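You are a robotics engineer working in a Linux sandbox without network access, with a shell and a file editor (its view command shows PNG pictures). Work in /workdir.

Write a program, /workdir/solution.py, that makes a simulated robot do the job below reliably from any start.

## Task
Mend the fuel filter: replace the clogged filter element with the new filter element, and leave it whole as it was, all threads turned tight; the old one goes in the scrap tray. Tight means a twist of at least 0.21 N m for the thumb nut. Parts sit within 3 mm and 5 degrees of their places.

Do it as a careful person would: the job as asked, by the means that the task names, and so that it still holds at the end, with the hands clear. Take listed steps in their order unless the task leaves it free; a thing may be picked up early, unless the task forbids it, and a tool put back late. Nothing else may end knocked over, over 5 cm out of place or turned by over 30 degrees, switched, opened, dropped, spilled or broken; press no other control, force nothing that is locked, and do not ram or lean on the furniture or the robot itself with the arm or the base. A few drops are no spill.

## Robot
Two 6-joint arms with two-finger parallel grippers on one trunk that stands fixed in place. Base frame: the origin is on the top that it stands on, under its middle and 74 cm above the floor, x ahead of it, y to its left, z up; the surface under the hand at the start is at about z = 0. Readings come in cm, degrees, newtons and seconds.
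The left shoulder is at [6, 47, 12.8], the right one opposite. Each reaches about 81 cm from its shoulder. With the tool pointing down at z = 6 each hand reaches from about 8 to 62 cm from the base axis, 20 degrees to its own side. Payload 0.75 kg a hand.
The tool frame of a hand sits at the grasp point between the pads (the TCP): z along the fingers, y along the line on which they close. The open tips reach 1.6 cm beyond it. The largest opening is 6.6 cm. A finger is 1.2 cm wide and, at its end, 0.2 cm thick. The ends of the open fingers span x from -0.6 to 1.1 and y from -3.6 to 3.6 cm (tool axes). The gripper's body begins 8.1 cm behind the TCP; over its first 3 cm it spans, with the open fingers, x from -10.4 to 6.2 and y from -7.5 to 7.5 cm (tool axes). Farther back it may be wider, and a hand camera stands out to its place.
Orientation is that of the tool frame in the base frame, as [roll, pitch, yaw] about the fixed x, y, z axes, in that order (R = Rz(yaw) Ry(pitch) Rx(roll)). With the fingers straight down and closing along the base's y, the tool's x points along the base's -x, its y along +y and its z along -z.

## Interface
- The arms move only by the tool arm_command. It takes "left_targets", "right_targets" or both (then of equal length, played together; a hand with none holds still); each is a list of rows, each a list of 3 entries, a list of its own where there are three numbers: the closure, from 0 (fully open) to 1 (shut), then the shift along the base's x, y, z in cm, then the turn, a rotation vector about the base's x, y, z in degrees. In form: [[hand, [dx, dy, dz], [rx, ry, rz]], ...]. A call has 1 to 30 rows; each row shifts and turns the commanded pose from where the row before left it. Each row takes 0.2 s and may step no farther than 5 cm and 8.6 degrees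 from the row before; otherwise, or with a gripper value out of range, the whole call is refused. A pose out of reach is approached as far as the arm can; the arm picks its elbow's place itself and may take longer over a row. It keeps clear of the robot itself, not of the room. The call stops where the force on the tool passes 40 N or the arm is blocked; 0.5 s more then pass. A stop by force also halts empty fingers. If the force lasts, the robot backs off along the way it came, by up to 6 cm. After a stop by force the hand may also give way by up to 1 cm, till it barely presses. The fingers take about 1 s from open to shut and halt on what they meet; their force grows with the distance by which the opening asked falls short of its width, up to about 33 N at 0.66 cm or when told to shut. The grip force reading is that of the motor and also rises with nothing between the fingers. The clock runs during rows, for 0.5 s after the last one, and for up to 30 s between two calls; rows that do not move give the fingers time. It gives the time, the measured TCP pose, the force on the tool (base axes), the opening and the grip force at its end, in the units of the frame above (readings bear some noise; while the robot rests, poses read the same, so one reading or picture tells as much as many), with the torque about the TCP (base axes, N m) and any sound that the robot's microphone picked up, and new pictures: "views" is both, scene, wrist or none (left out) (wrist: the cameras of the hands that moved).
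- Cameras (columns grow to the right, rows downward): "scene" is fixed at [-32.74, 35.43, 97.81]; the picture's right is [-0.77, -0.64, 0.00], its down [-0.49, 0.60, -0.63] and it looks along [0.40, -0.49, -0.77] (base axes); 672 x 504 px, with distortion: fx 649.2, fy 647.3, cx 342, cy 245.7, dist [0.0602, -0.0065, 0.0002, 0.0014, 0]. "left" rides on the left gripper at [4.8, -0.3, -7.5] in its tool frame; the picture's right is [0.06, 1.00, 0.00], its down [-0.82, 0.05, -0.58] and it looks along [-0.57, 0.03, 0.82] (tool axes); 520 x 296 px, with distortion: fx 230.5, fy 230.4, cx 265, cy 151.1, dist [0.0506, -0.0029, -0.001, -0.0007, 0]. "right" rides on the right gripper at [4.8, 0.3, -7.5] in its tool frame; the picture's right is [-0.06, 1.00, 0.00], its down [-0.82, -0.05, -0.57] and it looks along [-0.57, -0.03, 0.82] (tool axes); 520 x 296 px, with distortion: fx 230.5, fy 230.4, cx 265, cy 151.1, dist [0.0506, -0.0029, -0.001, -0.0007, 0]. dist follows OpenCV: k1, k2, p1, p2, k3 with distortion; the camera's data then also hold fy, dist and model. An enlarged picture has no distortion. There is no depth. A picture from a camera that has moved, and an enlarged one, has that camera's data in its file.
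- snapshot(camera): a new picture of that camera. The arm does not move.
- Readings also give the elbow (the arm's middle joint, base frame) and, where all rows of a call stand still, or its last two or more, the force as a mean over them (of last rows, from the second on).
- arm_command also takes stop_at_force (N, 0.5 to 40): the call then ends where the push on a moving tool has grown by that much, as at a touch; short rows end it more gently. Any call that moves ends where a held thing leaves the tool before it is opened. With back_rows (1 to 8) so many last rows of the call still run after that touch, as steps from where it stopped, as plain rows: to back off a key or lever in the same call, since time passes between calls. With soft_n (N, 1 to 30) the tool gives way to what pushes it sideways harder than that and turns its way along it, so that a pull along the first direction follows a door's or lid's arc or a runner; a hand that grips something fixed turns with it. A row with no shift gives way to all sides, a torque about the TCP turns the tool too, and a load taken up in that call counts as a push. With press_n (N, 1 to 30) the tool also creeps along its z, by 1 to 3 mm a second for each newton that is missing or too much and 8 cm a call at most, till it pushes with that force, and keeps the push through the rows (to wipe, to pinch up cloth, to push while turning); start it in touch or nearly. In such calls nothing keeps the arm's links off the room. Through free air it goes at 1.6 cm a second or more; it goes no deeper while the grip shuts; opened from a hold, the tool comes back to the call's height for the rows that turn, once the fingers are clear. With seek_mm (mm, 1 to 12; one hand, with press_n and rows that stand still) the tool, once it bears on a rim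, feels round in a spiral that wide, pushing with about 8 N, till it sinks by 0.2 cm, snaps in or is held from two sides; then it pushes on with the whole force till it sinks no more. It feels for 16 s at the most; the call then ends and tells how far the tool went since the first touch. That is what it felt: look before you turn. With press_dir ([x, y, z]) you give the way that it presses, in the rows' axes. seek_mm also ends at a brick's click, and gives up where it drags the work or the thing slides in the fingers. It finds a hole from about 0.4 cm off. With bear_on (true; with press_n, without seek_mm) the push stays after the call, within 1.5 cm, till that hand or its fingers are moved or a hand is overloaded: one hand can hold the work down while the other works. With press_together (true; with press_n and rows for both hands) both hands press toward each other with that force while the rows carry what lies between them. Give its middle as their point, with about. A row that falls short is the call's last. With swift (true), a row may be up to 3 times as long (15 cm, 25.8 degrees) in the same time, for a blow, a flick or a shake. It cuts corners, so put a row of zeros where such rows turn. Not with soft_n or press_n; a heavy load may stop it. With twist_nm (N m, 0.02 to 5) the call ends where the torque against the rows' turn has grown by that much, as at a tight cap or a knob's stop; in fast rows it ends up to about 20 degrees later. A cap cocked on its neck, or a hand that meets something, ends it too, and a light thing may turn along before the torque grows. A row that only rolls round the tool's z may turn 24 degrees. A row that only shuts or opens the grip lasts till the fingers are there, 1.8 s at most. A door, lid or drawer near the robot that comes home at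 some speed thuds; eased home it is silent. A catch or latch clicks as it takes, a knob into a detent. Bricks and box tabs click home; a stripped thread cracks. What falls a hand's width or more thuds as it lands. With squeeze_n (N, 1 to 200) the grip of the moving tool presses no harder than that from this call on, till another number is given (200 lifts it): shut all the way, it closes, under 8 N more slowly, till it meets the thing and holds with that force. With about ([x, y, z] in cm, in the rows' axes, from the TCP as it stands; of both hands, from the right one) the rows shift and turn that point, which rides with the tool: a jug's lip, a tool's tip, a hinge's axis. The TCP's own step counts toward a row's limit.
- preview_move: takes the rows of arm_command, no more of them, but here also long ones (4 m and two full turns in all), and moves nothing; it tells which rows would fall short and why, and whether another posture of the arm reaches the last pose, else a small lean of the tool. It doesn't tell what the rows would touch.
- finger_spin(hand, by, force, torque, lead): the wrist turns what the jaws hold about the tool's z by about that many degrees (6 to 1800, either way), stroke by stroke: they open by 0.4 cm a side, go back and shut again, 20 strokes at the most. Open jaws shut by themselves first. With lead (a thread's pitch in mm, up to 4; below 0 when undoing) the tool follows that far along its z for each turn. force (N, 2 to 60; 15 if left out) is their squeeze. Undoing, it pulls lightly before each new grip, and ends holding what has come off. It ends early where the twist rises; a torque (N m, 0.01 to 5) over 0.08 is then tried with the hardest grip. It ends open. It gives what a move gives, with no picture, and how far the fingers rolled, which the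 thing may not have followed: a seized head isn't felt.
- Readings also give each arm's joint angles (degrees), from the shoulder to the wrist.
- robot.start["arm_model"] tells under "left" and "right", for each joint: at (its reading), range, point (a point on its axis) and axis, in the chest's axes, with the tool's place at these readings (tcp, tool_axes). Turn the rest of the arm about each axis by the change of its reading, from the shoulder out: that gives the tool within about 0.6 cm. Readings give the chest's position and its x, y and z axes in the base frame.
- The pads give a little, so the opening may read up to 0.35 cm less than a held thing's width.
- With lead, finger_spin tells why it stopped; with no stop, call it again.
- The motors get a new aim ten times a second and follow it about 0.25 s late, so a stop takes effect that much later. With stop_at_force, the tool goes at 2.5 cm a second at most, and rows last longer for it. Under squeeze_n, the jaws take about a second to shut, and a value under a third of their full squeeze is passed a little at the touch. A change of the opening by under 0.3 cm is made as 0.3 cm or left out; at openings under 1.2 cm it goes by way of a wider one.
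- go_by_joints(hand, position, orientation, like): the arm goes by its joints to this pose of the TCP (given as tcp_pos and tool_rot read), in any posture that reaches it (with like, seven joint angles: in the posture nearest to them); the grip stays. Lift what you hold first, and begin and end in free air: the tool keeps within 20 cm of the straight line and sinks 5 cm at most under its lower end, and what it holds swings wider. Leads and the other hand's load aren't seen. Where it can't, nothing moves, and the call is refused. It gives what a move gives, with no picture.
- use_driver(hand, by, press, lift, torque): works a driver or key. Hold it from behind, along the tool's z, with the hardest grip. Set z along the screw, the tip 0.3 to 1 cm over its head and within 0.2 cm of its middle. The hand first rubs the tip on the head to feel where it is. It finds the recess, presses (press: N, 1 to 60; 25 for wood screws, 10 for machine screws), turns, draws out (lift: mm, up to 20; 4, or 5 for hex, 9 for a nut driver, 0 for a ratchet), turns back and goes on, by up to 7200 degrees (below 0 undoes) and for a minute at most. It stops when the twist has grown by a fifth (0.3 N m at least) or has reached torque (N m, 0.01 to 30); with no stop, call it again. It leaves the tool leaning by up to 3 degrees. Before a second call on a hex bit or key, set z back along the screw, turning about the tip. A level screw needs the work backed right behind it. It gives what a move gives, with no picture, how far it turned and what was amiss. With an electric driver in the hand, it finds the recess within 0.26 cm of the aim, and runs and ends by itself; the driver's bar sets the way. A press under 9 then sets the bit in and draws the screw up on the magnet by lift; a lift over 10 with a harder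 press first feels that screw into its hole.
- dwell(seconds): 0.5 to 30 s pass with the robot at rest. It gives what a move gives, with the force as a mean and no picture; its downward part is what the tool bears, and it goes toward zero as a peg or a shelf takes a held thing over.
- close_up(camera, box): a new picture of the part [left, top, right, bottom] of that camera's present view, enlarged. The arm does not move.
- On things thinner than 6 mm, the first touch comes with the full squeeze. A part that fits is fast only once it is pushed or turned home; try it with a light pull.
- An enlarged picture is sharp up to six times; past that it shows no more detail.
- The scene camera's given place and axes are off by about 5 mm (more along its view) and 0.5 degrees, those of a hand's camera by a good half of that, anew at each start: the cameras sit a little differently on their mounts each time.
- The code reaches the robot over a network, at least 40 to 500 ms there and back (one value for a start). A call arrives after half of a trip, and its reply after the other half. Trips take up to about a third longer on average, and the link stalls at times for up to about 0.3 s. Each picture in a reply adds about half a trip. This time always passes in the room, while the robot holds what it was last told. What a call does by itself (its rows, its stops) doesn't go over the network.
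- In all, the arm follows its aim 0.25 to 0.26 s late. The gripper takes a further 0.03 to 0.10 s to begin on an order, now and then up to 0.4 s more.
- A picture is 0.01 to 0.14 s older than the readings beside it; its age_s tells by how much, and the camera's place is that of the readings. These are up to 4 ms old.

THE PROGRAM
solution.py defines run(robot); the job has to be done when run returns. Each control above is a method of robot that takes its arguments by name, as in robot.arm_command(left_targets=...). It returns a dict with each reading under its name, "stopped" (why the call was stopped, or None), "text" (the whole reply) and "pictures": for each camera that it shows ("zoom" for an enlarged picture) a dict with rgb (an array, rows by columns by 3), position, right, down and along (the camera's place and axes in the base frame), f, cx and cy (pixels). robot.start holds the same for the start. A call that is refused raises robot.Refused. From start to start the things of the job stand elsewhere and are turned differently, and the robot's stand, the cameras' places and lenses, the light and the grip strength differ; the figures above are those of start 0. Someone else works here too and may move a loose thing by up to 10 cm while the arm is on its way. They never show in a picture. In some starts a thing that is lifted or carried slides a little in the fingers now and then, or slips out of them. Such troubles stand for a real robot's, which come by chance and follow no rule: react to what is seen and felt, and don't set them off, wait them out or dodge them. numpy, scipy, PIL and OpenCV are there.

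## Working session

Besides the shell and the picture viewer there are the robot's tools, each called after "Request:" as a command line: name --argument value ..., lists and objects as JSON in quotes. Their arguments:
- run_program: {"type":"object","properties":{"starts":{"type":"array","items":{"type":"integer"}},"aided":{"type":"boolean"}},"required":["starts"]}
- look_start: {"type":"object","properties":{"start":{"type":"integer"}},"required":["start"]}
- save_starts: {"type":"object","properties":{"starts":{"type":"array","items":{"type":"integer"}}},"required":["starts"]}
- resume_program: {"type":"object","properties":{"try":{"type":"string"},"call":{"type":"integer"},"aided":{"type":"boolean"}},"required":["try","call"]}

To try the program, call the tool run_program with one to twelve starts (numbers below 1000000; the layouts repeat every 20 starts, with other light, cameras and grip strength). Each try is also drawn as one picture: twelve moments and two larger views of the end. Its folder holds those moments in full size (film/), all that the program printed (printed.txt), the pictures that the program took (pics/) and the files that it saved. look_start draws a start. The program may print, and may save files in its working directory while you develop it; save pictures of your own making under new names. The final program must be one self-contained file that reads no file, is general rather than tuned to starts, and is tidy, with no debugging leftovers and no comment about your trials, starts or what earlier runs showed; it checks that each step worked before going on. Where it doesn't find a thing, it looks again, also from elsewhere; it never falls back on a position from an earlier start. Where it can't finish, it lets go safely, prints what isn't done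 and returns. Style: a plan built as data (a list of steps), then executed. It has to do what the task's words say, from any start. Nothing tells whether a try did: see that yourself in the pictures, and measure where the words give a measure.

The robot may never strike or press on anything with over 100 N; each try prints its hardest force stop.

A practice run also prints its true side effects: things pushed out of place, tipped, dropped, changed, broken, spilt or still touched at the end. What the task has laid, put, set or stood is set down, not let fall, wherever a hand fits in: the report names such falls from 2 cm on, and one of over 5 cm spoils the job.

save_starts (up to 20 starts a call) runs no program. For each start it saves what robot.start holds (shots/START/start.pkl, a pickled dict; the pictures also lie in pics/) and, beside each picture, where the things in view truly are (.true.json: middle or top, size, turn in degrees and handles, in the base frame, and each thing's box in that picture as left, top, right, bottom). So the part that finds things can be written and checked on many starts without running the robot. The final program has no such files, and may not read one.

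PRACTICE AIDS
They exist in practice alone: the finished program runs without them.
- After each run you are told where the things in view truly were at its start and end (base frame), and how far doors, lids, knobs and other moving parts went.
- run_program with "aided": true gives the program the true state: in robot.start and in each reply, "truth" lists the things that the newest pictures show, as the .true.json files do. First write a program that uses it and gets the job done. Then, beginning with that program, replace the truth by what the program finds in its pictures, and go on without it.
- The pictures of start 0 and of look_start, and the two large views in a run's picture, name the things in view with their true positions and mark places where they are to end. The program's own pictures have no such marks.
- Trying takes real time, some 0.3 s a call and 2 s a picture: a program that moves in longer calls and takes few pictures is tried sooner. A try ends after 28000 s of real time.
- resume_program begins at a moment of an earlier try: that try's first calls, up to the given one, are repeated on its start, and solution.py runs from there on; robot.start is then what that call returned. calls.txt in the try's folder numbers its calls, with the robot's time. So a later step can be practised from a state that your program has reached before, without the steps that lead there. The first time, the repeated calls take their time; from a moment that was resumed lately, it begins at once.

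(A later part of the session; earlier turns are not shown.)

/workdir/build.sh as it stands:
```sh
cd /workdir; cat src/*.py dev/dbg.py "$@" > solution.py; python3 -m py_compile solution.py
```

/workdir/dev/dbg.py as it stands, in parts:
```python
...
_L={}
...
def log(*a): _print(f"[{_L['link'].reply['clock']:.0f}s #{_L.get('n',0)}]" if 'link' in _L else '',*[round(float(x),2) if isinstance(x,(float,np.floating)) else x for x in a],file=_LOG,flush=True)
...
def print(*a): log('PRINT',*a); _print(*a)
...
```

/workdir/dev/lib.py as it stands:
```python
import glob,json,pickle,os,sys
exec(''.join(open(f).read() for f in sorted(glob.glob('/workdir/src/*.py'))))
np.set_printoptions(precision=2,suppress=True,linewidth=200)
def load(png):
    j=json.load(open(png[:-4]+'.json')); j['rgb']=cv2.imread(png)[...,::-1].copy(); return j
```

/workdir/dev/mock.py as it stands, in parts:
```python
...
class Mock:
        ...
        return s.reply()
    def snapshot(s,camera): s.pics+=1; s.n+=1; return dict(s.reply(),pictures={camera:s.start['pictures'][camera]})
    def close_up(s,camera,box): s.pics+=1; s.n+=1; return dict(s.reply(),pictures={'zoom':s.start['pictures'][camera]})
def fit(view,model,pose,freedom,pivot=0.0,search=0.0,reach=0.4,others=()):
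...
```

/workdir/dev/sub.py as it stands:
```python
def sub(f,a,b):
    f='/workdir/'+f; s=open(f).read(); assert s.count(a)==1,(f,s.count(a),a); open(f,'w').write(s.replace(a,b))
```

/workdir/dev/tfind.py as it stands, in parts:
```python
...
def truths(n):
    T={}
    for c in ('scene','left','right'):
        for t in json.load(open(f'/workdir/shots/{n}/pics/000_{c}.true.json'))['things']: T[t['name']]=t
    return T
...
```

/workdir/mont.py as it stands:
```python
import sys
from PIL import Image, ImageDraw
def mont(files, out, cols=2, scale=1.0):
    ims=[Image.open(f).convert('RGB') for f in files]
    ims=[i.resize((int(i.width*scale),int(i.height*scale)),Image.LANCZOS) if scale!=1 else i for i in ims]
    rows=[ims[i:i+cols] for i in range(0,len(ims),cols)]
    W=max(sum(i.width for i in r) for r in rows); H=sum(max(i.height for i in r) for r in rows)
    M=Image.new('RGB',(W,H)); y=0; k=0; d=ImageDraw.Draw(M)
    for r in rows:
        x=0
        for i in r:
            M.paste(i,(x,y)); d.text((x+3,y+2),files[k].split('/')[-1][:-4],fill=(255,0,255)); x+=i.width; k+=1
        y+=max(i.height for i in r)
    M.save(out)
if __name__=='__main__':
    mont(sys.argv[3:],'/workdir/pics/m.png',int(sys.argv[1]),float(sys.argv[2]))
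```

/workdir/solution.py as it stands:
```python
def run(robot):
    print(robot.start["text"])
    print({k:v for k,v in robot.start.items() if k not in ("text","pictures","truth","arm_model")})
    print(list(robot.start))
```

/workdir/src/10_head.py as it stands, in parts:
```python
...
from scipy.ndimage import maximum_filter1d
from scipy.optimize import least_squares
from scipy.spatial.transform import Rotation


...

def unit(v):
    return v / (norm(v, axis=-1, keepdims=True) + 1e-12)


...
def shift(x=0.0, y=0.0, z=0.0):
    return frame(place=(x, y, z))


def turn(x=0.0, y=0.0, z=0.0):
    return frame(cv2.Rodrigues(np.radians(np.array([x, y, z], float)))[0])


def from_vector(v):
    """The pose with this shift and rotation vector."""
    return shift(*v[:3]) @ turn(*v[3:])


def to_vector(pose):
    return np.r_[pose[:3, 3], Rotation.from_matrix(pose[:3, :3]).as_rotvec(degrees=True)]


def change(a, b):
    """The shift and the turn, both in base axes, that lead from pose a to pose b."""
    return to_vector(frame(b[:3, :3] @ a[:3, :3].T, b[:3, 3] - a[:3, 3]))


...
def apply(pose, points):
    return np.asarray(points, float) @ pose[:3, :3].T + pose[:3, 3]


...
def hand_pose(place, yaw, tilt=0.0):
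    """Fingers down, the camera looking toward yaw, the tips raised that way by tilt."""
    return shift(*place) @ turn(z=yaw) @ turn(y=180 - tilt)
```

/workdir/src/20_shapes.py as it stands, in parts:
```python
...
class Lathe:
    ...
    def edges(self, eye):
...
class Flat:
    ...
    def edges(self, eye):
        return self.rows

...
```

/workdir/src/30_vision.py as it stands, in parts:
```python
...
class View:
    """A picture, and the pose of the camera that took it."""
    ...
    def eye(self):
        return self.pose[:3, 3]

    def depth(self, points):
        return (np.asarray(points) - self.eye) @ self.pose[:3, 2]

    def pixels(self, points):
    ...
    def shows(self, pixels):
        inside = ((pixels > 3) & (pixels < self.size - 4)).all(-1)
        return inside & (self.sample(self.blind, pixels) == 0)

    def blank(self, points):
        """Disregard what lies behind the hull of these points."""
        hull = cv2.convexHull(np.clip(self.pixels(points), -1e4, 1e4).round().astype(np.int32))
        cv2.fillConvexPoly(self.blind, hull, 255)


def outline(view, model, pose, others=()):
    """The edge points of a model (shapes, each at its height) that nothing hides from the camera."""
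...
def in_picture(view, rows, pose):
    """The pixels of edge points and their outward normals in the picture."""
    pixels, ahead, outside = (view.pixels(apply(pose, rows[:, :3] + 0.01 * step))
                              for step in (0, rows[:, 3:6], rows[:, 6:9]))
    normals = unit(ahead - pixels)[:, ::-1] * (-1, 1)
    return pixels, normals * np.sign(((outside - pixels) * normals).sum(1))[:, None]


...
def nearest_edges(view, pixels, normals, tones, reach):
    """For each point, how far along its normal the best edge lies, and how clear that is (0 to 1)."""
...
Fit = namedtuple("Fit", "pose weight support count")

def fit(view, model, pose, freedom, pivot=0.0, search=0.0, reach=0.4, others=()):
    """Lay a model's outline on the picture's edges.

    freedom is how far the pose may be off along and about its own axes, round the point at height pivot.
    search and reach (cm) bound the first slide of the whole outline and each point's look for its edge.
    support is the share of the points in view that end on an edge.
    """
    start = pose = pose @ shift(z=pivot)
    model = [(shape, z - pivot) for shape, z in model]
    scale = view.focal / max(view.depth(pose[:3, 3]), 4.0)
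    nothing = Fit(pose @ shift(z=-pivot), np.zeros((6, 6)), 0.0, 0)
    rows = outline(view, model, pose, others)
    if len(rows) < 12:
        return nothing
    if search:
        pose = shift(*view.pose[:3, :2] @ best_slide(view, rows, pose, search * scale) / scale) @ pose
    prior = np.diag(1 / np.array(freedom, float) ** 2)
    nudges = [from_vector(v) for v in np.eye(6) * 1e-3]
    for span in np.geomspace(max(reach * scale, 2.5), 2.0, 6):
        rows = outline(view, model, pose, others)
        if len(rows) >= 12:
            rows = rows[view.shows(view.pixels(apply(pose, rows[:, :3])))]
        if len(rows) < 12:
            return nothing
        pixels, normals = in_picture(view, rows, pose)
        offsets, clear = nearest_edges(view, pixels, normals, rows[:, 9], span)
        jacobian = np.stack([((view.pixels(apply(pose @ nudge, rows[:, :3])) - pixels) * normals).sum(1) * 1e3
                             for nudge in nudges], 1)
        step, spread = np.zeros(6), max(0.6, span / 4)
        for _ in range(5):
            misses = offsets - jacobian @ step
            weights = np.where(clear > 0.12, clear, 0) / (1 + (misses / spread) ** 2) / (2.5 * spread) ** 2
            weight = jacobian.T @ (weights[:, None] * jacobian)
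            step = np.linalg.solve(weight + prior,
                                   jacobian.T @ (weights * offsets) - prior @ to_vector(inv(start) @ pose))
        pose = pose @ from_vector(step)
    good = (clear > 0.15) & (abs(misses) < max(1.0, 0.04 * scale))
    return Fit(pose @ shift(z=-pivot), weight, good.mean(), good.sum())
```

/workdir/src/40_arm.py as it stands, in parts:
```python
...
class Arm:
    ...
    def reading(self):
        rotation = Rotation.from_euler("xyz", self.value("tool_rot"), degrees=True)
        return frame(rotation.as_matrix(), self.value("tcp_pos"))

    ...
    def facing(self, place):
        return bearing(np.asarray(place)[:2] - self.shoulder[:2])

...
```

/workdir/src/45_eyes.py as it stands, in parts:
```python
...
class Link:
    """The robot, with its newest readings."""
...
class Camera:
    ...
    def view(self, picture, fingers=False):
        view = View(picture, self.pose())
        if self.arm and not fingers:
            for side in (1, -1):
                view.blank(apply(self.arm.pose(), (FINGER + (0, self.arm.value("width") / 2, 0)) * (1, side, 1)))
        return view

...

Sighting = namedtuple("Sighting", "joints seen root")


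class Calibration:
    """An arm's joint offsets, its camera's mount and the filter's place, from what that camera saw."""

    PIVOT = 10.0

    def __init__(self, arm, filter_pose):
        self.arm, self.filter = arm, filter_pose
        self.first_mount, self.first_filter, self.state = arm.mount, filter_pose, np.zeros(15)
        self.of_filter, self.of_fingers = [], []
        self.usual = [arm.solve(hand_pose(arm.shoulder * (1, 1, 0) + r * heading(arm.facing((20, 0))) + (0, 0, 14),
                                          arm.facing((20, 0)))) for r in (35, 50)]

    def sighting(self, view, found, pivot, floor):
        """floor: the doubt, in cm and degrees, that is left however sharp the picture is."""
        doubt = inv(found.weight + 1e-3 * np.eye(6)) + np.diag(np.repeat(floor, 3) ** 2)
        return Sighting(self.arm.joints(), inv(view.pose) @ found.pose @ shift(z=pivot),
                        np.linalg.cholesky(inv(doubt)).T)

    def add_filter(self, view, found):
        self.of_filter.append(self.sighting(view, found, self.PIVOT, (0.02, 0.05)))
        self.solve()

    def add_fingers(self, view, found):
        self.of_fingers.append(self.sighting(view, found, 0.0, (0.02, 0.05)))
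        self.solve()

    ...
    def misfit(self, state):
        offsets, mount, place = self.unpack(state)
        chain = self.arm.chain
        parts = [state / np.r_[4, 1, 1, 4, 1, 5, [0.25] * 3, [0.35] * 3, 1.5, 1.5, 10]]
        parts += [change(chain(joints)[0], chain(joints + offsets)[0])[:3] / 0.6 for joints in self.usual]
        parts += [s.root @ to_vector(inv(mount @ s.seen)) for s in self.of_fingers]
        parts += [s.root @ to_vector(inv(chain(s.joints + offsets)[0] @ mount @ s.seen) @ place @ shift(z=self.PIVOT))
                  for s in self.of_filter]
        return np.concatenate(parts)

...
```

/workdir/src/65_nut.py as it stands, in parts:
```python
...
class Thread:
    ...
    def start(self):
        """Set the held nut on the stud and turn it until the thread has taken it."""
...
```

View /workdir/pics/m.png

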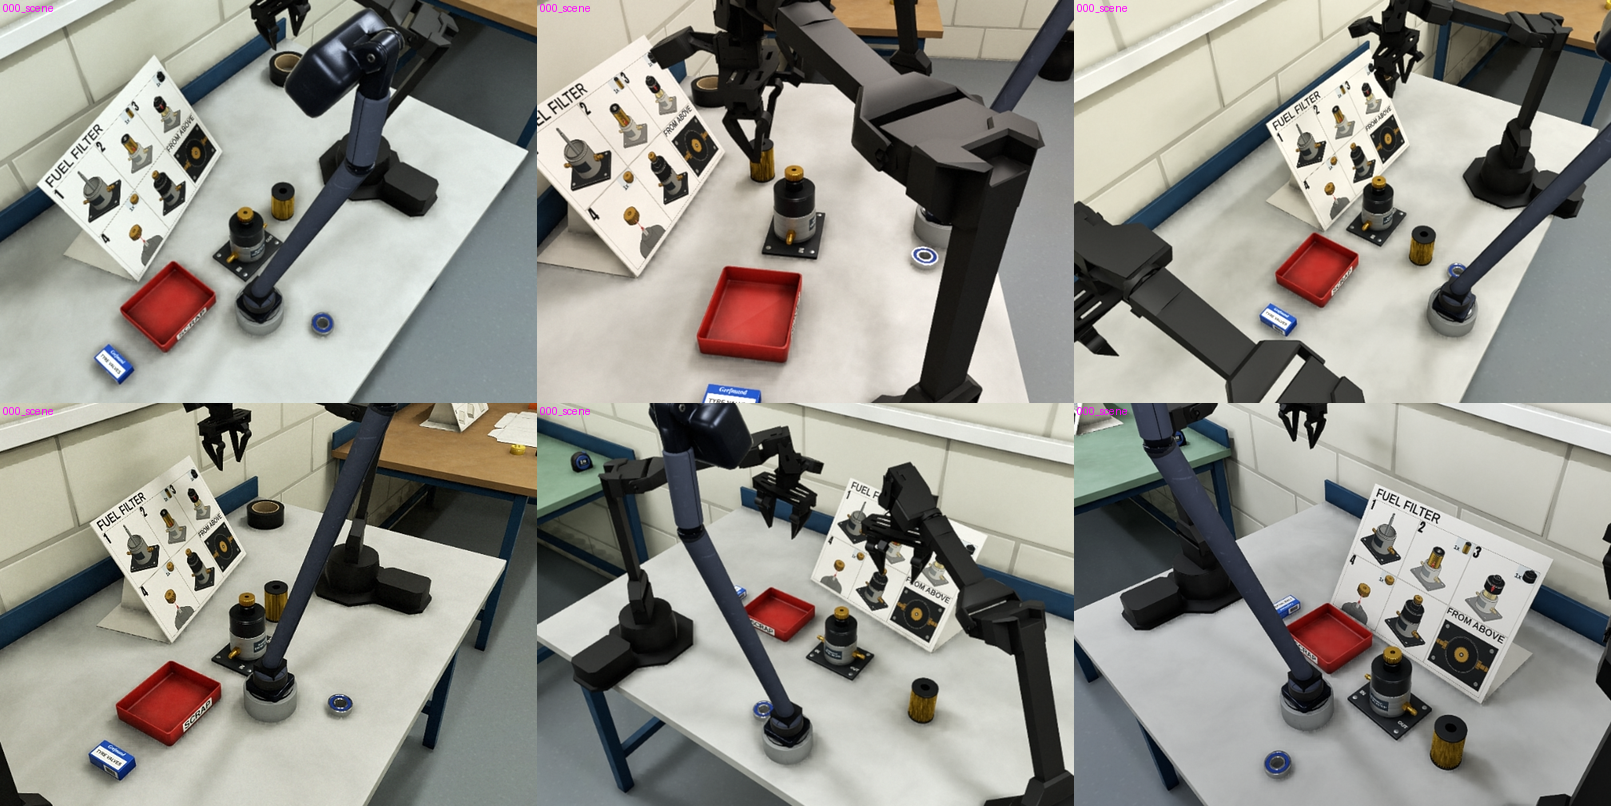

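```bash
cd /workdir && cat > dev/maps.py <<'E'
exec(open('/workdir/dev/tfind.py').read().split("if __name__")[0])
import glob
ims=[]
for n in (40,41,43,44,45,46,47,48,50,51,53,59):
    fs=sorted(glob.glob(f'runs/029_start{n}/state_*.pkl'),key=lambda f:int(f.split('_')[-1][:-4])); s=pickle.load(open(fs[4],'rb'))
    im=np.dstack([s['bare']*200]*3).astype(np.uint8); im=cv2.resize(im,None,fx=2,fy=2,interpolation=0)
    T=truths(n%20); T.update(truths(n%20+20))
    for k,t in T.items():
        P=apply(shift(*t.get('centre',t.get('top'))[:2])@turn(z=t['yaw']),np.array([(a*t['size'][0]/2,b*t['size'][1]/2,0) for a,b in((1,1),(1,-1),(-1,-1),(-1,1))]))
        cv2.polylines(im,[((P[:,:2]-TABLE_LOW)*4)[:,::-1].astype(np.int32)],True,(0,0,255))
    ims.append(cv2.copyMakeBorder(im[::-1,::-1].copy(),2,2,2,2,0,value=(255,0,0)))
cv2.imwrite('pics/m.png',np.vstack([np.hstack(ims[k:k+3]) for k in range(0,12,3)]))
E
python3 dev/maps.py
```

```text
(no output)
```

View /workdir/pics/m.png

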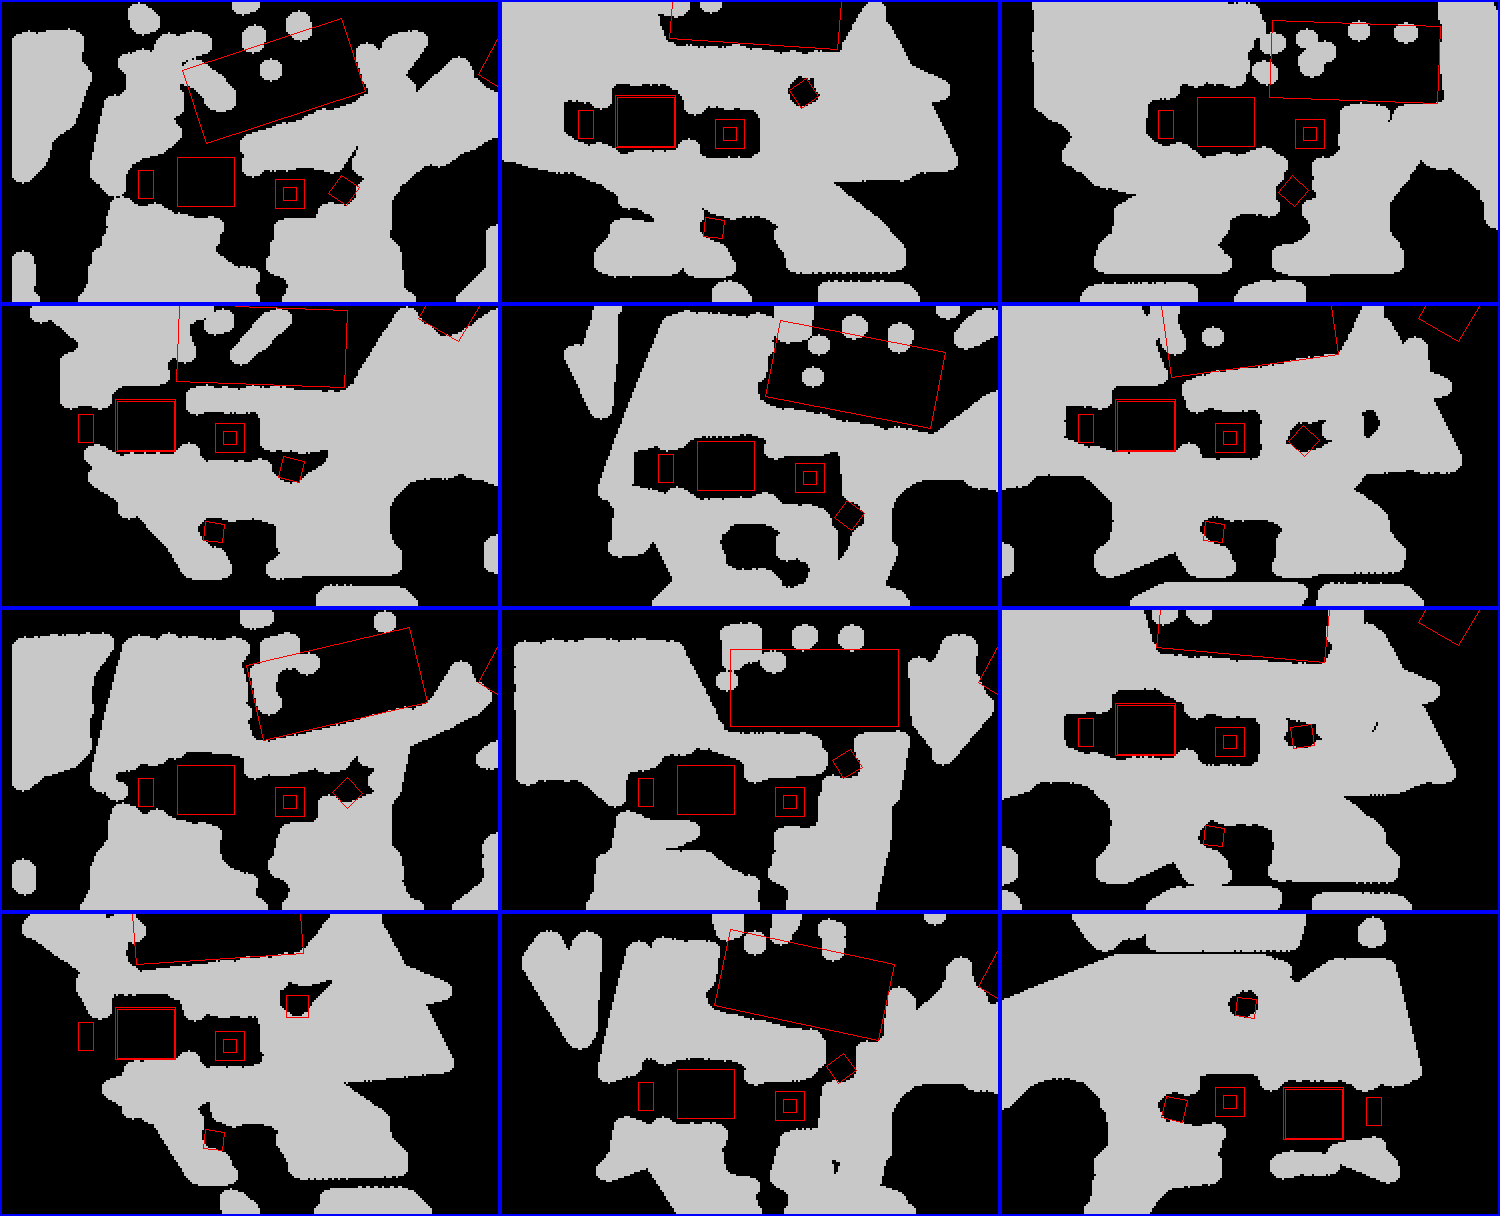

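```bash
cd /workdir && cat > dev/exp11.py <<'E'
import re
def run(robot):
    L=Link(robot); _L['link']=L
    A=Arm(L,'right'); out=[]
    for z in (2,10,18,26):
        for x in (-14,-9,-4,1,6):
            for roll in (0,70,-70):
                y0=-25; f=A.facing((x,-12)); yaw=f-roll
                rows=[]; P=[A.reading(),hand_pose((15,-28,25),40),hand_pose((x,y0,z+4),yaw)]+[hand_pose((x,y0+k,z),yaw) for k in range(27)]
                for a,b in zip(P,P[1:]):
                    s=change(a,b); rows.append([0.0,s[:3].tolist(),s[3:].tolist()])
                r=robot.preview_move(right_targets=rows)
                out.append((x,z,yaw,r['text']))
                log(x,z,round(yaw),r['text'][:200].replace('\n',' / '))
    _pickle.dump(out,open('pole.pkl','wb'))
E
./build.sh dev/exp11.py
```

```text
(no output)
```

Request:
run_program --starts '[0]'

```text
start 0: the program ran to its end; ended at 5 s after 60 calls; force stops 0; side effects: none; picture: runs/031_start0/film.png
truly, at the start (base frame, cm): new filter element middle [12.9, -23.5, 4.1], turned -125.0 degrees; filter cover middle [12.0, -10.0, 9.7], turned -90.0 degrees; thumb nut middle [12.0, -10.0, 13.5], turned -90.0 degrees; scrap top [15.0, 11.0, 0.4], turned -90.0 degrees; duct tape middle [44.0, -65.0, 2.4], turned -30.0 degrees; valve pack middle [14.4, 26.0, 1.1], turned 180.0 degrees; leaflet middle [40.3, -6.0, 13.3], turned -72.0 degrees
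truly, at the end (base frame, cm): new filter element middle [12.9, -23.5, 4.1], turned -125.0 degrees; filter cover middle [12.0, -10.0, 9.7], turned -90.0 degrees; thumb nut middle [12.0, -10.0, 13.5], turned -90.0 degrees; scrap top [15.0, 11.0, 0.4], turned -90.0 degrees; duct tape middle [44.0, -65.0, 2.4], turned -30.0 degrees; valve pack middle [14.4, 26.0, 1.1], turned 180.0 degrees; leaflet middle [40.3, -6.0, 13.3], turned -72.0 degrees
```

```bash
cd /workdir && cut -c1-170 runs/031_start0/log.txt | cut -d' ' -f3- | sed 's/right hand out of reach, approached as far as the arm can//' | head -62
```

```text
-14 2 120 every row is in reach
-14 2 50 every row is in reach
-14 2 190 every row is in reach
-9 2 113 right hand would fall short: row 23, 24, 25, 26, 27, 28, 29 (row 23: the arm would meet the robot's body; short by 0.8 cm and 0.0 degrees; no clear postu
-9 2 43 right hand would fall short: row 18, 19, 20, 21, 22, 23, 24, 25, 26, 27, 28, 29 (row 18: the arm would meet the robot's body; short by 0.9 cm and 0.0 degr
-9 2 183 right hand would fall short: row 26, 27, 28, 29 (row 26: the arm would meet the robot's body; short by 0.4 cm and 0.0 degrees; no clear posture reaches t
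-4 2 106 right hand would fall short: row 20, 21, 22, 23, 24, 25, 26, 27, 28, 29 (row 20: the arm would meet the robot's body; short by 1.2 cm and 0.0 degrees; no
-4 2 36 right hand would fall short: row 22, 23, 24, 25, 26, 27, 28, 29 (row 22: the arm would meet the robot's body; short by 1.2 cm and 0.0 degrees; no clear po
-4 2 176 right hand would fall short: row 19, 20, 21, 22, 23, 24, 25, 26, 27, 28, 29 (row 19: the arm would meet the robot's body; short by 1.0 cm and 0.0 degrees
1 2 98 right hand would fall short: row 16, 17, 18, 19, 20, 21, 22, 23, 24, 25, 26, 27, 28, 29 (row 16: the arm would meet the robot's body; short by 1.0 cm and 0
1 2 28 right hand would fall short: row 18, 19, 20, 21, 22, 23, 24, 25, 26, 27, 28, 29 (row 18: the arm would meet the robot's body; short by 0.6 cm and 0.0 degre
1 2 168 right hand would fall short: row 18, 19, 20, 21, 22, 23, 24, 25, 26, 27, 28, 29 (row 18: the arm would meet the robot's body; short by 0.7 cm and 0.0 degr
6 2 90 right hand would fall short: row 22, 23, 24, 25, 26, 27, 28, 29 (row 22: the arm would meet the robot's body; short by 1.0 cm and 0.0 degrees; no clear pos
6 2 20 right hand would fall short: row 20, 21, 22, 23, 24, 25, 26, 27, 28, 29 (row 20: the arm would meet the robot's body; short by 1.0 cm and 0.0 degrees; no c
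6 2 160 right hand would fall short: row 21, 22, 23, 24, 25, 26, 27, 28, 29 (row 21: the arm would meet the robot's body; short by 0.4 cm and 0.0 degrees; no clea
-14 10 120 every row is in reach
-14 10 50 right hand would fall short: row 20, 21, 22, 23, 24, 25, 26, 27, 28, 29 (row 20: the arm would meet the robot's body; short by 1.1 cm and 0.0 degrees; a
-14 10 190 every row is in reach
-9 10 113 right hand would fall short: row 22, 23, 24, 25, 26, 27, 28, 29 (row 22: the arm would meet the robot's body; short by 0.8 cm and 0.0 degrees; no clear 
-9 10 43 right hand would fall short: row 18, 19, 20, 21, 22, 23, 24, 25, 26, 27, 28, 29 (row 18: the arm would meet the robot's body; short by 0.4 cm and 0.0 deg
-9 10 183 right hand would fall short: row 24, 25, 26, 27, 28, 29 (row 24: the arm would meet the robot's body; short by 1.1 cm and 0.0 degrees; no clear posture 
-4 10 106 right hand would fall short: row 16, 17, 18, 19, 20, 21, 22, 23, 24, 25, 26, 27, 28, 29 (row 16: the arm would meet the robot's body; short by 1.0 cm an
-4 10 36 right hand would fall short: row 22, 23, 24, 25, 26, 27, 28, 29 (row 22: the arm would meet the robot's body; short by 1.3 cm and 0.0 degrees; no clear p
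-4 10 176 right hand would fall short: row 19, 20, 21, 22, 23, 24, 25, 26, 27, 28, 29 (row 19: the arm would meet the robot's body; short by 0.4 cm and 0.0 degree
1 10 98 right hand would fall short: row 17, 18, 19, 20, 21, 22, 23, 24, 25, 26, 27, 28, 29 (row 17: the arm would meet the robot's body; short by 0.6 cm and 0.0 
1 10 28 right hand would fall short: row 20, 21, 22, 23, 24, 25, 26, 27, 28, 29 (row 20: the arm would meet the robot's body; short by 0.8 cm and 0.0 degrees; no 
1 10 168 right hand would fall short: row 21, 22, 23, 24, 25, 26, 27, 28, 29 (row 21: the arm would meet the robot's body; short by 0.5 cm and 0.0 degrees; no cle
6 10 90 right hand would fall short: row 26, 27, 28, 29 (row 26: the arm would meet the robot's body; short by 1.3 cm and 0.0 degrees; no clear posture reaches th
6 10 20 every row is in reach
6 10 160 right hand would fall short: row 21, 22, 23, 24, 25, 26, 27, 28, 29 (row 21: the arm would meet the robot's body; short by 0.5 cm and 0.0 degrees; no cle
-14 18 120 right hand would fall short: row 23, 24, 25, 26, 27, 28, 29 (row 23: the arm would meet the robot's body; short by 0.7 cm and 0.0 degrees; no clear pos
-14 18 50 right hand would fall short: row 17, 18, 19, 20, 21, 22, 23, 24, 25, 26, 27, 28, 29 (row 17: the arm would meet the robot's body; short by 0.4 cm and 0.
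-14 18 190 right hand would fall short: row 26, 27, 28, 29 (row 26: the arm would meet the robot's body; short by 0.9 cm and 0.0 degrees; no clear posture reaches
-9 18 113 right hand would fall short: row 22, 23, 24, 25, 26, 27, 28, 29 (row 22: the arm would meet the robot's body; short by 0.7 cm and 0.0 degrees; no clear 
-9 18 43 right hand would fall short: row 21, 22, 23, 24, 25, 26, 27, 28, 29 (row 21: the arm would meet the robot's body; short by 1.2 cm and 0.0 degrees; no cle
-9 18 183 right hand would fall short: row 20, 21, 22, 23, 24, 25, 26, 27, 28, 29 (row 20: the arm would meet the robot's body; short by 1.0 cm and 0.0 degrees; n
-4 18 106 right hand would fall short: row 16, 17, 18, 19, 20, 21, 22, 23, 24, 25, 26, 27, 28, 29 (row 16: the arm would meet the robot's body; short by 0.9 cm an
-4 18 36 right hand would fall short: row 20, 21, 22, 23, 24, 25, 26, 27, 28, 29 (row 20: the arm would meet the robot's body; short by 1.1 cm and 0.0 degrees; no
-4 18 176 right hand would fall short: row 19, 20, 21, 22, 23, 24, 25, 26, 27, 28, 29 (row 19: the arm would meet the robot's body; short by 0.5 cm and 0.0 degree
1 18 98 right hand would fall short: row 25, 26, 27, 28, 29 (row 25: the arm would meet the robot's body; short by 0.8 cm and 0.0 degrees; no clear posture reache
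1 18 28 right hand would fall short: row 22, 23, 24, 25, 26, 27, 28, 29 (row 22: the arm would meet the robot's body; short by 1.1 cm and 0.0 degrees; no clear po
1 18 168 right hand would fall short: row 23, 24, 25, 26, 27, 28, 29 (row 23: the arm would meet the robot's body; short by 1.2 cm and 0.0 degrees; no clear postu
6 18 90 every row is in reach
6 18 20 every row is in reach
6 18 160 right hand would fall short: row 25, 26, 27, 28, 29 (row 25: the arm would meet the robot's body; short by 0.5 cm and 0.0 degrees; another posture of the
-14 26 120 right hand would fall short: row 21, 22, 23, 24, 25, 26, 27, 28, 29 (row 21: the arm would meet the robot's body; short by 0.5 cm and 0.0 degrees; no c
-14 26 50 right hand would fall short: row 17, 18, 19, 20, 21, 22, 23, 24, 25, 26, 27, 28, 29 (row 17: the arm would meet the robot's body; short by 0.4 cm and 0.
-14 26 190 right hand would fall short: row 24, 25, 26, 27, 28, 29 (row 24: the arm would meet the robot's body; short by 1.3 cm and 0.0 degrees; no clear posture
-9 26 113 right hand would fall short: row 17, 18, 19, 20, 21, 22, 23, 24, 25, 26, 27, 28, 29 (row 17: the arm would meet the robot's body; short by 1.2 cm and 0.
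-9 26 43 right hand would fall short: row 22, 23, 24, 25, 26, 27, 28, 29 (row 22: the arm would meet the robot's body; short by 0.9 cm and 0.0 degrees; no clear p
-9 26 183 right hand would fall short: row 19, 20, 21, 22, 23, 24, 25, 26, 27, 28, 29 (row 19: the arm would meet the robot's body; short by 0.5 cm and 0.0 degree
-4 26 106 right hand would fall short: row 17, 18, 19, 20, 21, 22, 23, 24, 25, 26, 27, 28, 29 (row 17: the arm would meet the robot's body; short by 1.1 cm and 0.
-4 26 36 right hand would fall short: row 20, 21, 22, 23, 24, 25, 26, 27, 28, 29 (row 20: the arm would meet the robot's body; short by 0.8 cm and 0.0 degrees; no
-4 26 176 right hand would fall short: row 21, 22, 23, 24, 25, 26, 27, 28, 29 (row 21: the arm would meet the robot's body; short by 0.8 cm and 0.0 degrees; no cl
1 26 98 right hand would fall short: row 27, 28, 29 (row 27: the arm would meet the robot's body; short by 0.8 cm and 0.0 degrees; no clear posture reaches the la
1 26 28 every row is in reach
1 26 168 right hand would fall short: row 22, 23, 24, 25, 26, 27, 28, 29 (row 22: the arm would meet the robot's body; short by 0.4 cm and 0.0 degrees; no clear p
6 26 90 every row is in reach
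6 26 20 every row is in reach
6 26 160 every row is in reach
```

```bash
cd /workdir && cat > dev/pole.py <<'E'
exec(open('/workdir/dev/lib.py').read())
import re
D=[]
for x,z,yaw,t in pickle.load(open('runs/031_start0/pole.pkl','rb')):
    m=re.search(r'\(row (\d+).*?short by ([\d.]+)',t)
    if m: D.append((x,z,yaw,-25+int(m[1])-3-float(m[2])))
def gap(p,P):
    return np.hypot((P[:,0]-p[0]-p[1]*np.maximum(P[:,2],p[2])),P[:,1]).min()
def res(p): return [gap(p,apply(hand_pose((x,y,z),yaw),HAND))-p[3] for x,z,yaw,y in D]
r=least_squares(res,[3,-.4,7,4]); print(r.x); 
for d,e in zip(D,r.fun): print(np.round(d),round(e,1),end=' | ')
E
python3 dev/pole.py
```

```text
[ 2.71 -0.37  2.74  2.3 ]
[ -9.   2. 113.  -6.] 0.3 | [ -9.   2.  43. -11.] 0.6 | [ -9.   2. 183.  -2.] -0.2 | [ -4.   2. 106.  -9.] 0.1 | [-4.  2. 36. -7.] -0.8 | [ -4.   2. 176. -10.] 0.4 | [  1.   2.  98. -13.] 0.4 | [  1.   2.  28. -11.] 0.5 | [  1.   2. 168. -11.] 0.6 | [ 6.  2. 90. -7.] 1.8 | [ 6.  2. 20. -9.] 1.0 | [  6.   2. 160.  -7.] -0.3 | [-14.  10.  50.  -9.] 1.0 | [ -9.  10. 113.  -7.] -0.7 | [ -9.  10.  43. -10.] -1.1 | [ -9.  10. 183.  -5.] -1.5 | [ -4.  10. 106. -13.] -0.1 | [-4. 10. 36. -7.] -0.0 | [ -4.  10. 176.  -9.] 0.7 | [  1.  10.  98. -12.] -0.5 | [ 1. 10. 28. -9.] 0.7 | [  1.  10. 168.  -8.] 0.7 | [ 6. 10. 90. -3.] -0.1 | [  6.  10. 160.  -8.] -0.7 | [-14.  18. 120.  -6.] -0.0 | [-14.  18.  50. -11.] 0.8 | [-14.  18. 190.  -3.] -0.6 | [ -9.  18. 113.  -7.] -0.7 | [-9. 18. 43. -8.] -0.7 | [ -9.  18. 183.  -9.] -0.9 | [ -4.  18. 106. -13.] 0.6 | [-4. 18. 36. -9.] -0.7 | [ -4.  18. 176. -10.] -0.4 | [ 1. 18. 98. -4.] 0.1 | [ 1. 18. 28. -7.] 0.1 | [  1.  18. 168.  -6.] -0.4 | [  6.  18. 160.  -4.] 0.8 | [-14.  26. 120.  -8.] -0.6 | [-14.  26.  50. -11.] -0.8 | [-14.  26. 190.  -5.] -1.1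 | [ -9.  26. 113. -12.] -0.7 | [-9. 26. 43. -7.] -0.3 | [ -9.  26. 183. -10.] 0.7 | [ -4.  26. 106. -12.] 0.6 | [-4. 26. 36. -9.] 0.8 | [ -4.  26. 176.  -8.] 0.8 | [ 1. 26. 98. -2.] 0.3 | [  1.  26. 168.  -6.] -0.5 | 
```

```bash
cd /workdir && cp -r src dev/src_029 && cat dev/sub.py dev/lib.py && python3 - <<'E'
exec(open('/workdir/dev/sub.py').read())
# ---- head
sub('src/10_head.py','''from scipy.optimize import least_squares
''','''from scipy.optimize import least_squares
from scipy.sparse.csgraph import dijkstra
''')
sub('src/10_head.py','''def unit(v):''','''UP = np.array([0.0, 0.0, 1.0])


def unit(v):''')
# ---- fit with a pivot frame
sub('src/30_vision.py','''def fit(view, model, pose, freedom, pivot=0.0, search=0.0, reach=0.4, others=()):
    """Lay a model's outline on the picture's edges.

    freedom is how far the pose may be off along and about its own axes, round the point at height pivot.
''','''def fit(view, model, pose, freedom, pivot, search=0.0, reach=0.4, others=()):
    """Lay a model's outline on the picture's edges.

    freedom is how far the pose may be off along and about the axes of pivot, a frame given in the pose's own.
''')
sub('src/30_vision.py','''    start = pose = pose @ shift(z=pivot)
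    model = [(shape, z - pivot) for shape, z in model]
    scale = view.focal / max(view.depth(pose[:3, 3]), 4.0)
    nothing = Fit(pose @ shift(z=-pivot), np.zeros((6, 6)), 0.0, 0)
''','''    start, nothing = pose @ pivot, Fit(pose, np.zeros((6, 6)), 0.0, 0)
    scale = view.focal / max(view.depth(start[:3, 3]), 4.0)
''')
sub('src/30_vision.py','''    nudges = [from_vector(v) for v in np.eye(6) * 1e-3]''','''    nudges = [pivot @ from_vector(v) @ inv(pivot) for v in np.eye(6) * 1e-3]''')
sub('src/30_vision.py','''prior @ to_vector(inv(start) @ pose))
        pose = pose @ from_vector(step)''','''prior @ to_vector(inv(start) @ pose @ pivot))
        pose = pose @ pivot @ from_vector(step) @ inv(pivot)''')
sub('src/30_vision.py','''Fit(pose @ shift(z=-pivot), weight,''','''Fit(pose, weight,''')
sub('src/30_vision.py','''    def blank(self, points):
        """Disregard what lies behind the hull of these points."""
        hull = cv2.convexHull(np.clip(self.pixels(points), -1e4, 1e4).round().astype(np.int32))
        cv2.fillConvexPoly(self.blind, hull, 255)
''','''    def paint(self, image, points, value):
        """Fill the hull of these points in an image of the view."""
        hull = cv2.convexHull(np.clip(self.pixels(points), -1e4, 1e4).round().astype(np.int32))
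        cv2.fillConvexPoly(image, hull, value)

    def blank(self, points):
        """Disregard what lies behind the hull of these points."""
        self.paint(self.blind, points, 255)
''')
# ---- eyes
sub('src/45_eyes.py','''    PIVOT = 10.0

''','')
sub('src/45_eyes.py','''Sighting = namedtuple("Sighting", "joints seen root")
''','''Sighting = namedtuple("Sighting", "joints seen root")
PIVOT = shift(z=10)  # the point of the filter that its fits turn about
''')
sub('src/45_eyes.py','found.pose @ shift(z=pivot),','found.pose @ pivot,')
sub('src/45_eyes.py','found, self.PIVOT,','found, PIVOT,')
sub('src/45_eyes.py','found, 0.0, (0.02','found, shift(), (0.02')
sub('src/45_eyes.py','place @ shift(z=self.PIVOT))','place @ PIVOT)')
E
grep -n "on_level" src/*.py
```

```text
def sub(f,a,b):
    f='/workdir/'+f; s=open(f).read(); assert s.count(a)==1,(f,s.count(a),a); open(f,'w').write(s.replace(a,b))
import glob,json,pickle,os,sys
exec(''.join(open(f).read() for f in sorted(glob.glob('/workdir/src/*.py'))))
np.set_printoptions(precision=2,suppress=True,linewidth=200)
def load(png):
    j=json.load(open(png[:-4]+'.json')); j['rgb']=cv2.imread(png)[...,::-1].copy(); return j
src/30_vision.py:38:    def on_level(self, pixels, z):
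```

```bash
cd /workdir && ls runs/029_start41/pics | head -30; ls runs/029_start41/fits | head -60 | tr '\n' ' '
```

```text
000_left.json
000_left.png
000_right.json
000_right.png
000_scene.json
000_scene.png
004_scene.json
004_scene.png
008_left.json
008_left.png
010_zoom.json
010_zoom.png
011_zoom.json
011_zoom.png
014_zoom.json
014_zoom.png
017_zoom.json
017_zoom.png
019_zoom.json
019_zoom.png
020_zoom.json
020_zoom.png
023_left.json
023_left.png
027_left.json
027_left.png
030_left.json
030_left.png
032_scene.json
032_scene.png
006_001.jpg 006_001.pkl 006_002.jpg 006_002.pkl 006_003.jpg 006_003.pkl 006_004.jpg 006_004.pkl 006_005.jpg 006_005.pkl 006_006.jpg 006_006.pkl 006_007.jpg 006_007.pkl 006_008.jpg 006_008.pkl 006_009.jpg 006_009.pkl 006_010.jpg 006_010.pkl 006_011.jpg 006_011.pkl 006_012.jpg 006_012.pkl 006_013.jpg 006_013.pkl 006_014.jpg 006_014.pkl 006_015.jpg 006_015.pkl 008_016.jpg 008_016.pkl 009_017.jpg 009_017.pkl 011_018.jpg 011_018.pkl 013_019.jpg 013_019.pkl 015_020.jpg 015_020.pkl 016_021.jpg 016_021.pkl 028_022.jpg 028_022.pkl 121_023.jpg 121_023.pkl 160_024.jpg 160_024.pkl 193_025.jpg 193_025.pkl 214_026.jpg 214_026.pkl 214_027.jpg 214_027.pkl 214_028.jpg 214_028.pkl 214_029.jpg 214_029.pkl 214_030.jpg 214_030.pkl 
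```

```bash
cd /workdir && python3 mont.py 3 1 runs/029_start41/fits/{008_016,011_018,013_019,121_023,160_024,193_025}.jpg runs/029_start41/pics/{014_zoom,017_zoom,019_zoom}.png
```

```text
(no output)
```

View /workdir/pics/m.png

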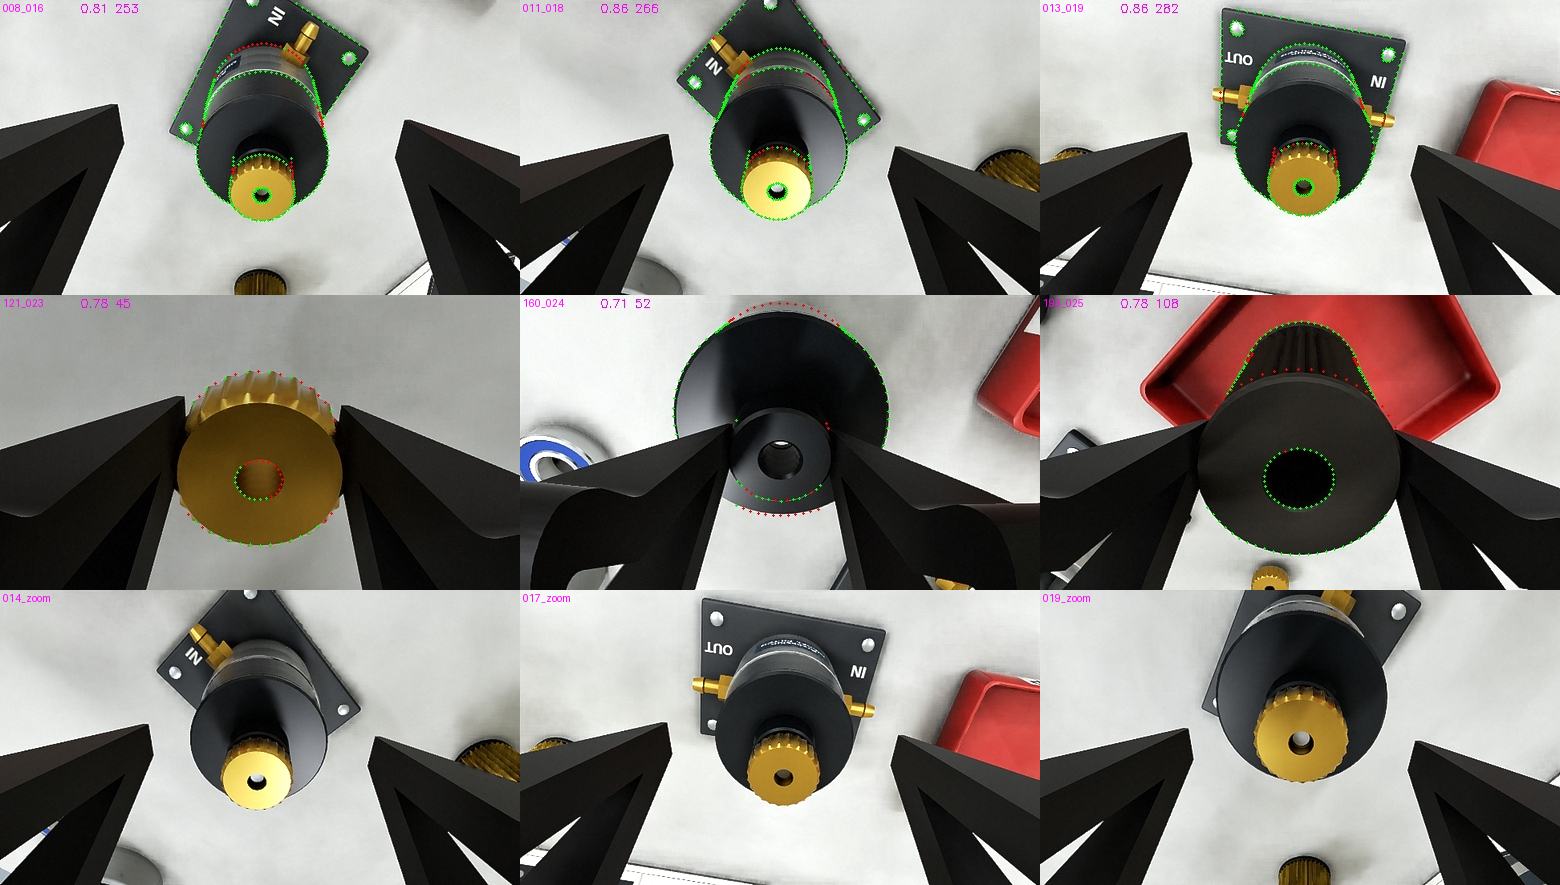

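```bash
cd /workdir && cat > dev/refit.py <<'E'
exec(open('/workdir/dev/lib.py').read())
def picture(run,n):
    # the n-th call's picture
    names=[l.split() for l in open(f'{run}/calls.txt')]; k=sum(1 for l in names[:n] if l[-1] in('snapshot','close_up'))
    return sorted(f for f in glob.glob(f'{run}/pics/*.png') if not os.path.basename(f).startswith('000'))[k-1]
def saved(f):
    d=pickle.load(open(f,'rb')); run=f.split('/fits')[0]; p=load(picture(run,d['pic'])); v=View(p,d['cam'])
    v.blind=np.unpackbits(d['blind'])[:v.blind.size].reshape(v.blind.shape)*255; return d,v
def draw(view,model,pose,others=(),scale=1,text=''):
    im=np.ascontiguousarray(cv2.resize(view.rgb[...,::-1],None,fx=scale,fy=scale,interpolation=cv2.INTER_CUBIC)); rows=outline(view,model,pose,others)
    px,n=in_picture(view,rows,pose); off,cl=nearest_edges(view,px,n,rows[:,9],2.0); ok=view.shows(px)
    for p,o,c in zip((px[ok]+.5)*scale-.5,off[ok],cl[ok]): cv2.circle(im,(int(round(p[0])),int(round(p[1]))),1,(0,255,0) if c>.15 and abs(o)<1.3 else (0,0,255),-1)
    cv2.putText(im,text,(4,12),0,.42,(255,0,255)); return im
def sheet(ims,cols,name='pics/m.png'):
    ims=ims+[ims[0]*0]*(-len(ims)%cols); cv2.imwrite(name,np.vstack([np.hstack(ims[k:k+cols]) for k in range(0,len(ims),cols)]))
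E
cat > dev/t2.py <<'E'
exec(open('/workdir/dev/refit.py').read())
ims=[]
for f in sorted(glob.glob('runs/029*/fits/*.pkl')):
    d=pickle.load(open(f,'rb'))
    if d['model'][0][0]=='COVER' and d['freedom'][1]==0.1 and d['freedom'][0]==0.3:
        d,v=saved(f); v.rgb=(255*(v.rgb/255)**.6).astype(np.uint8); ims.append(draw(v,[(COVER,0)],d['pose'],scale=2)[:,240:800])
sheet(ims[:6],3)
E
python3 dev/t2.py
```

```text
Traceback (most recent call last):
  File "/workdir/dev/t2.py", line 1, in <module>
    exec(open('/workdir/dev/refit.py').read())
    ~~~~^^^^^^^^^^^^^^^^^^^^^^^^^^^^^^^^^^^^^^
  File "<string>", line 1, in <module>
  File "<string>", line 2, in <module>
  File "<string>", line 920, in <module>
AttributeError: type object 'Calibration' has no attribute 'PIVOT'
```

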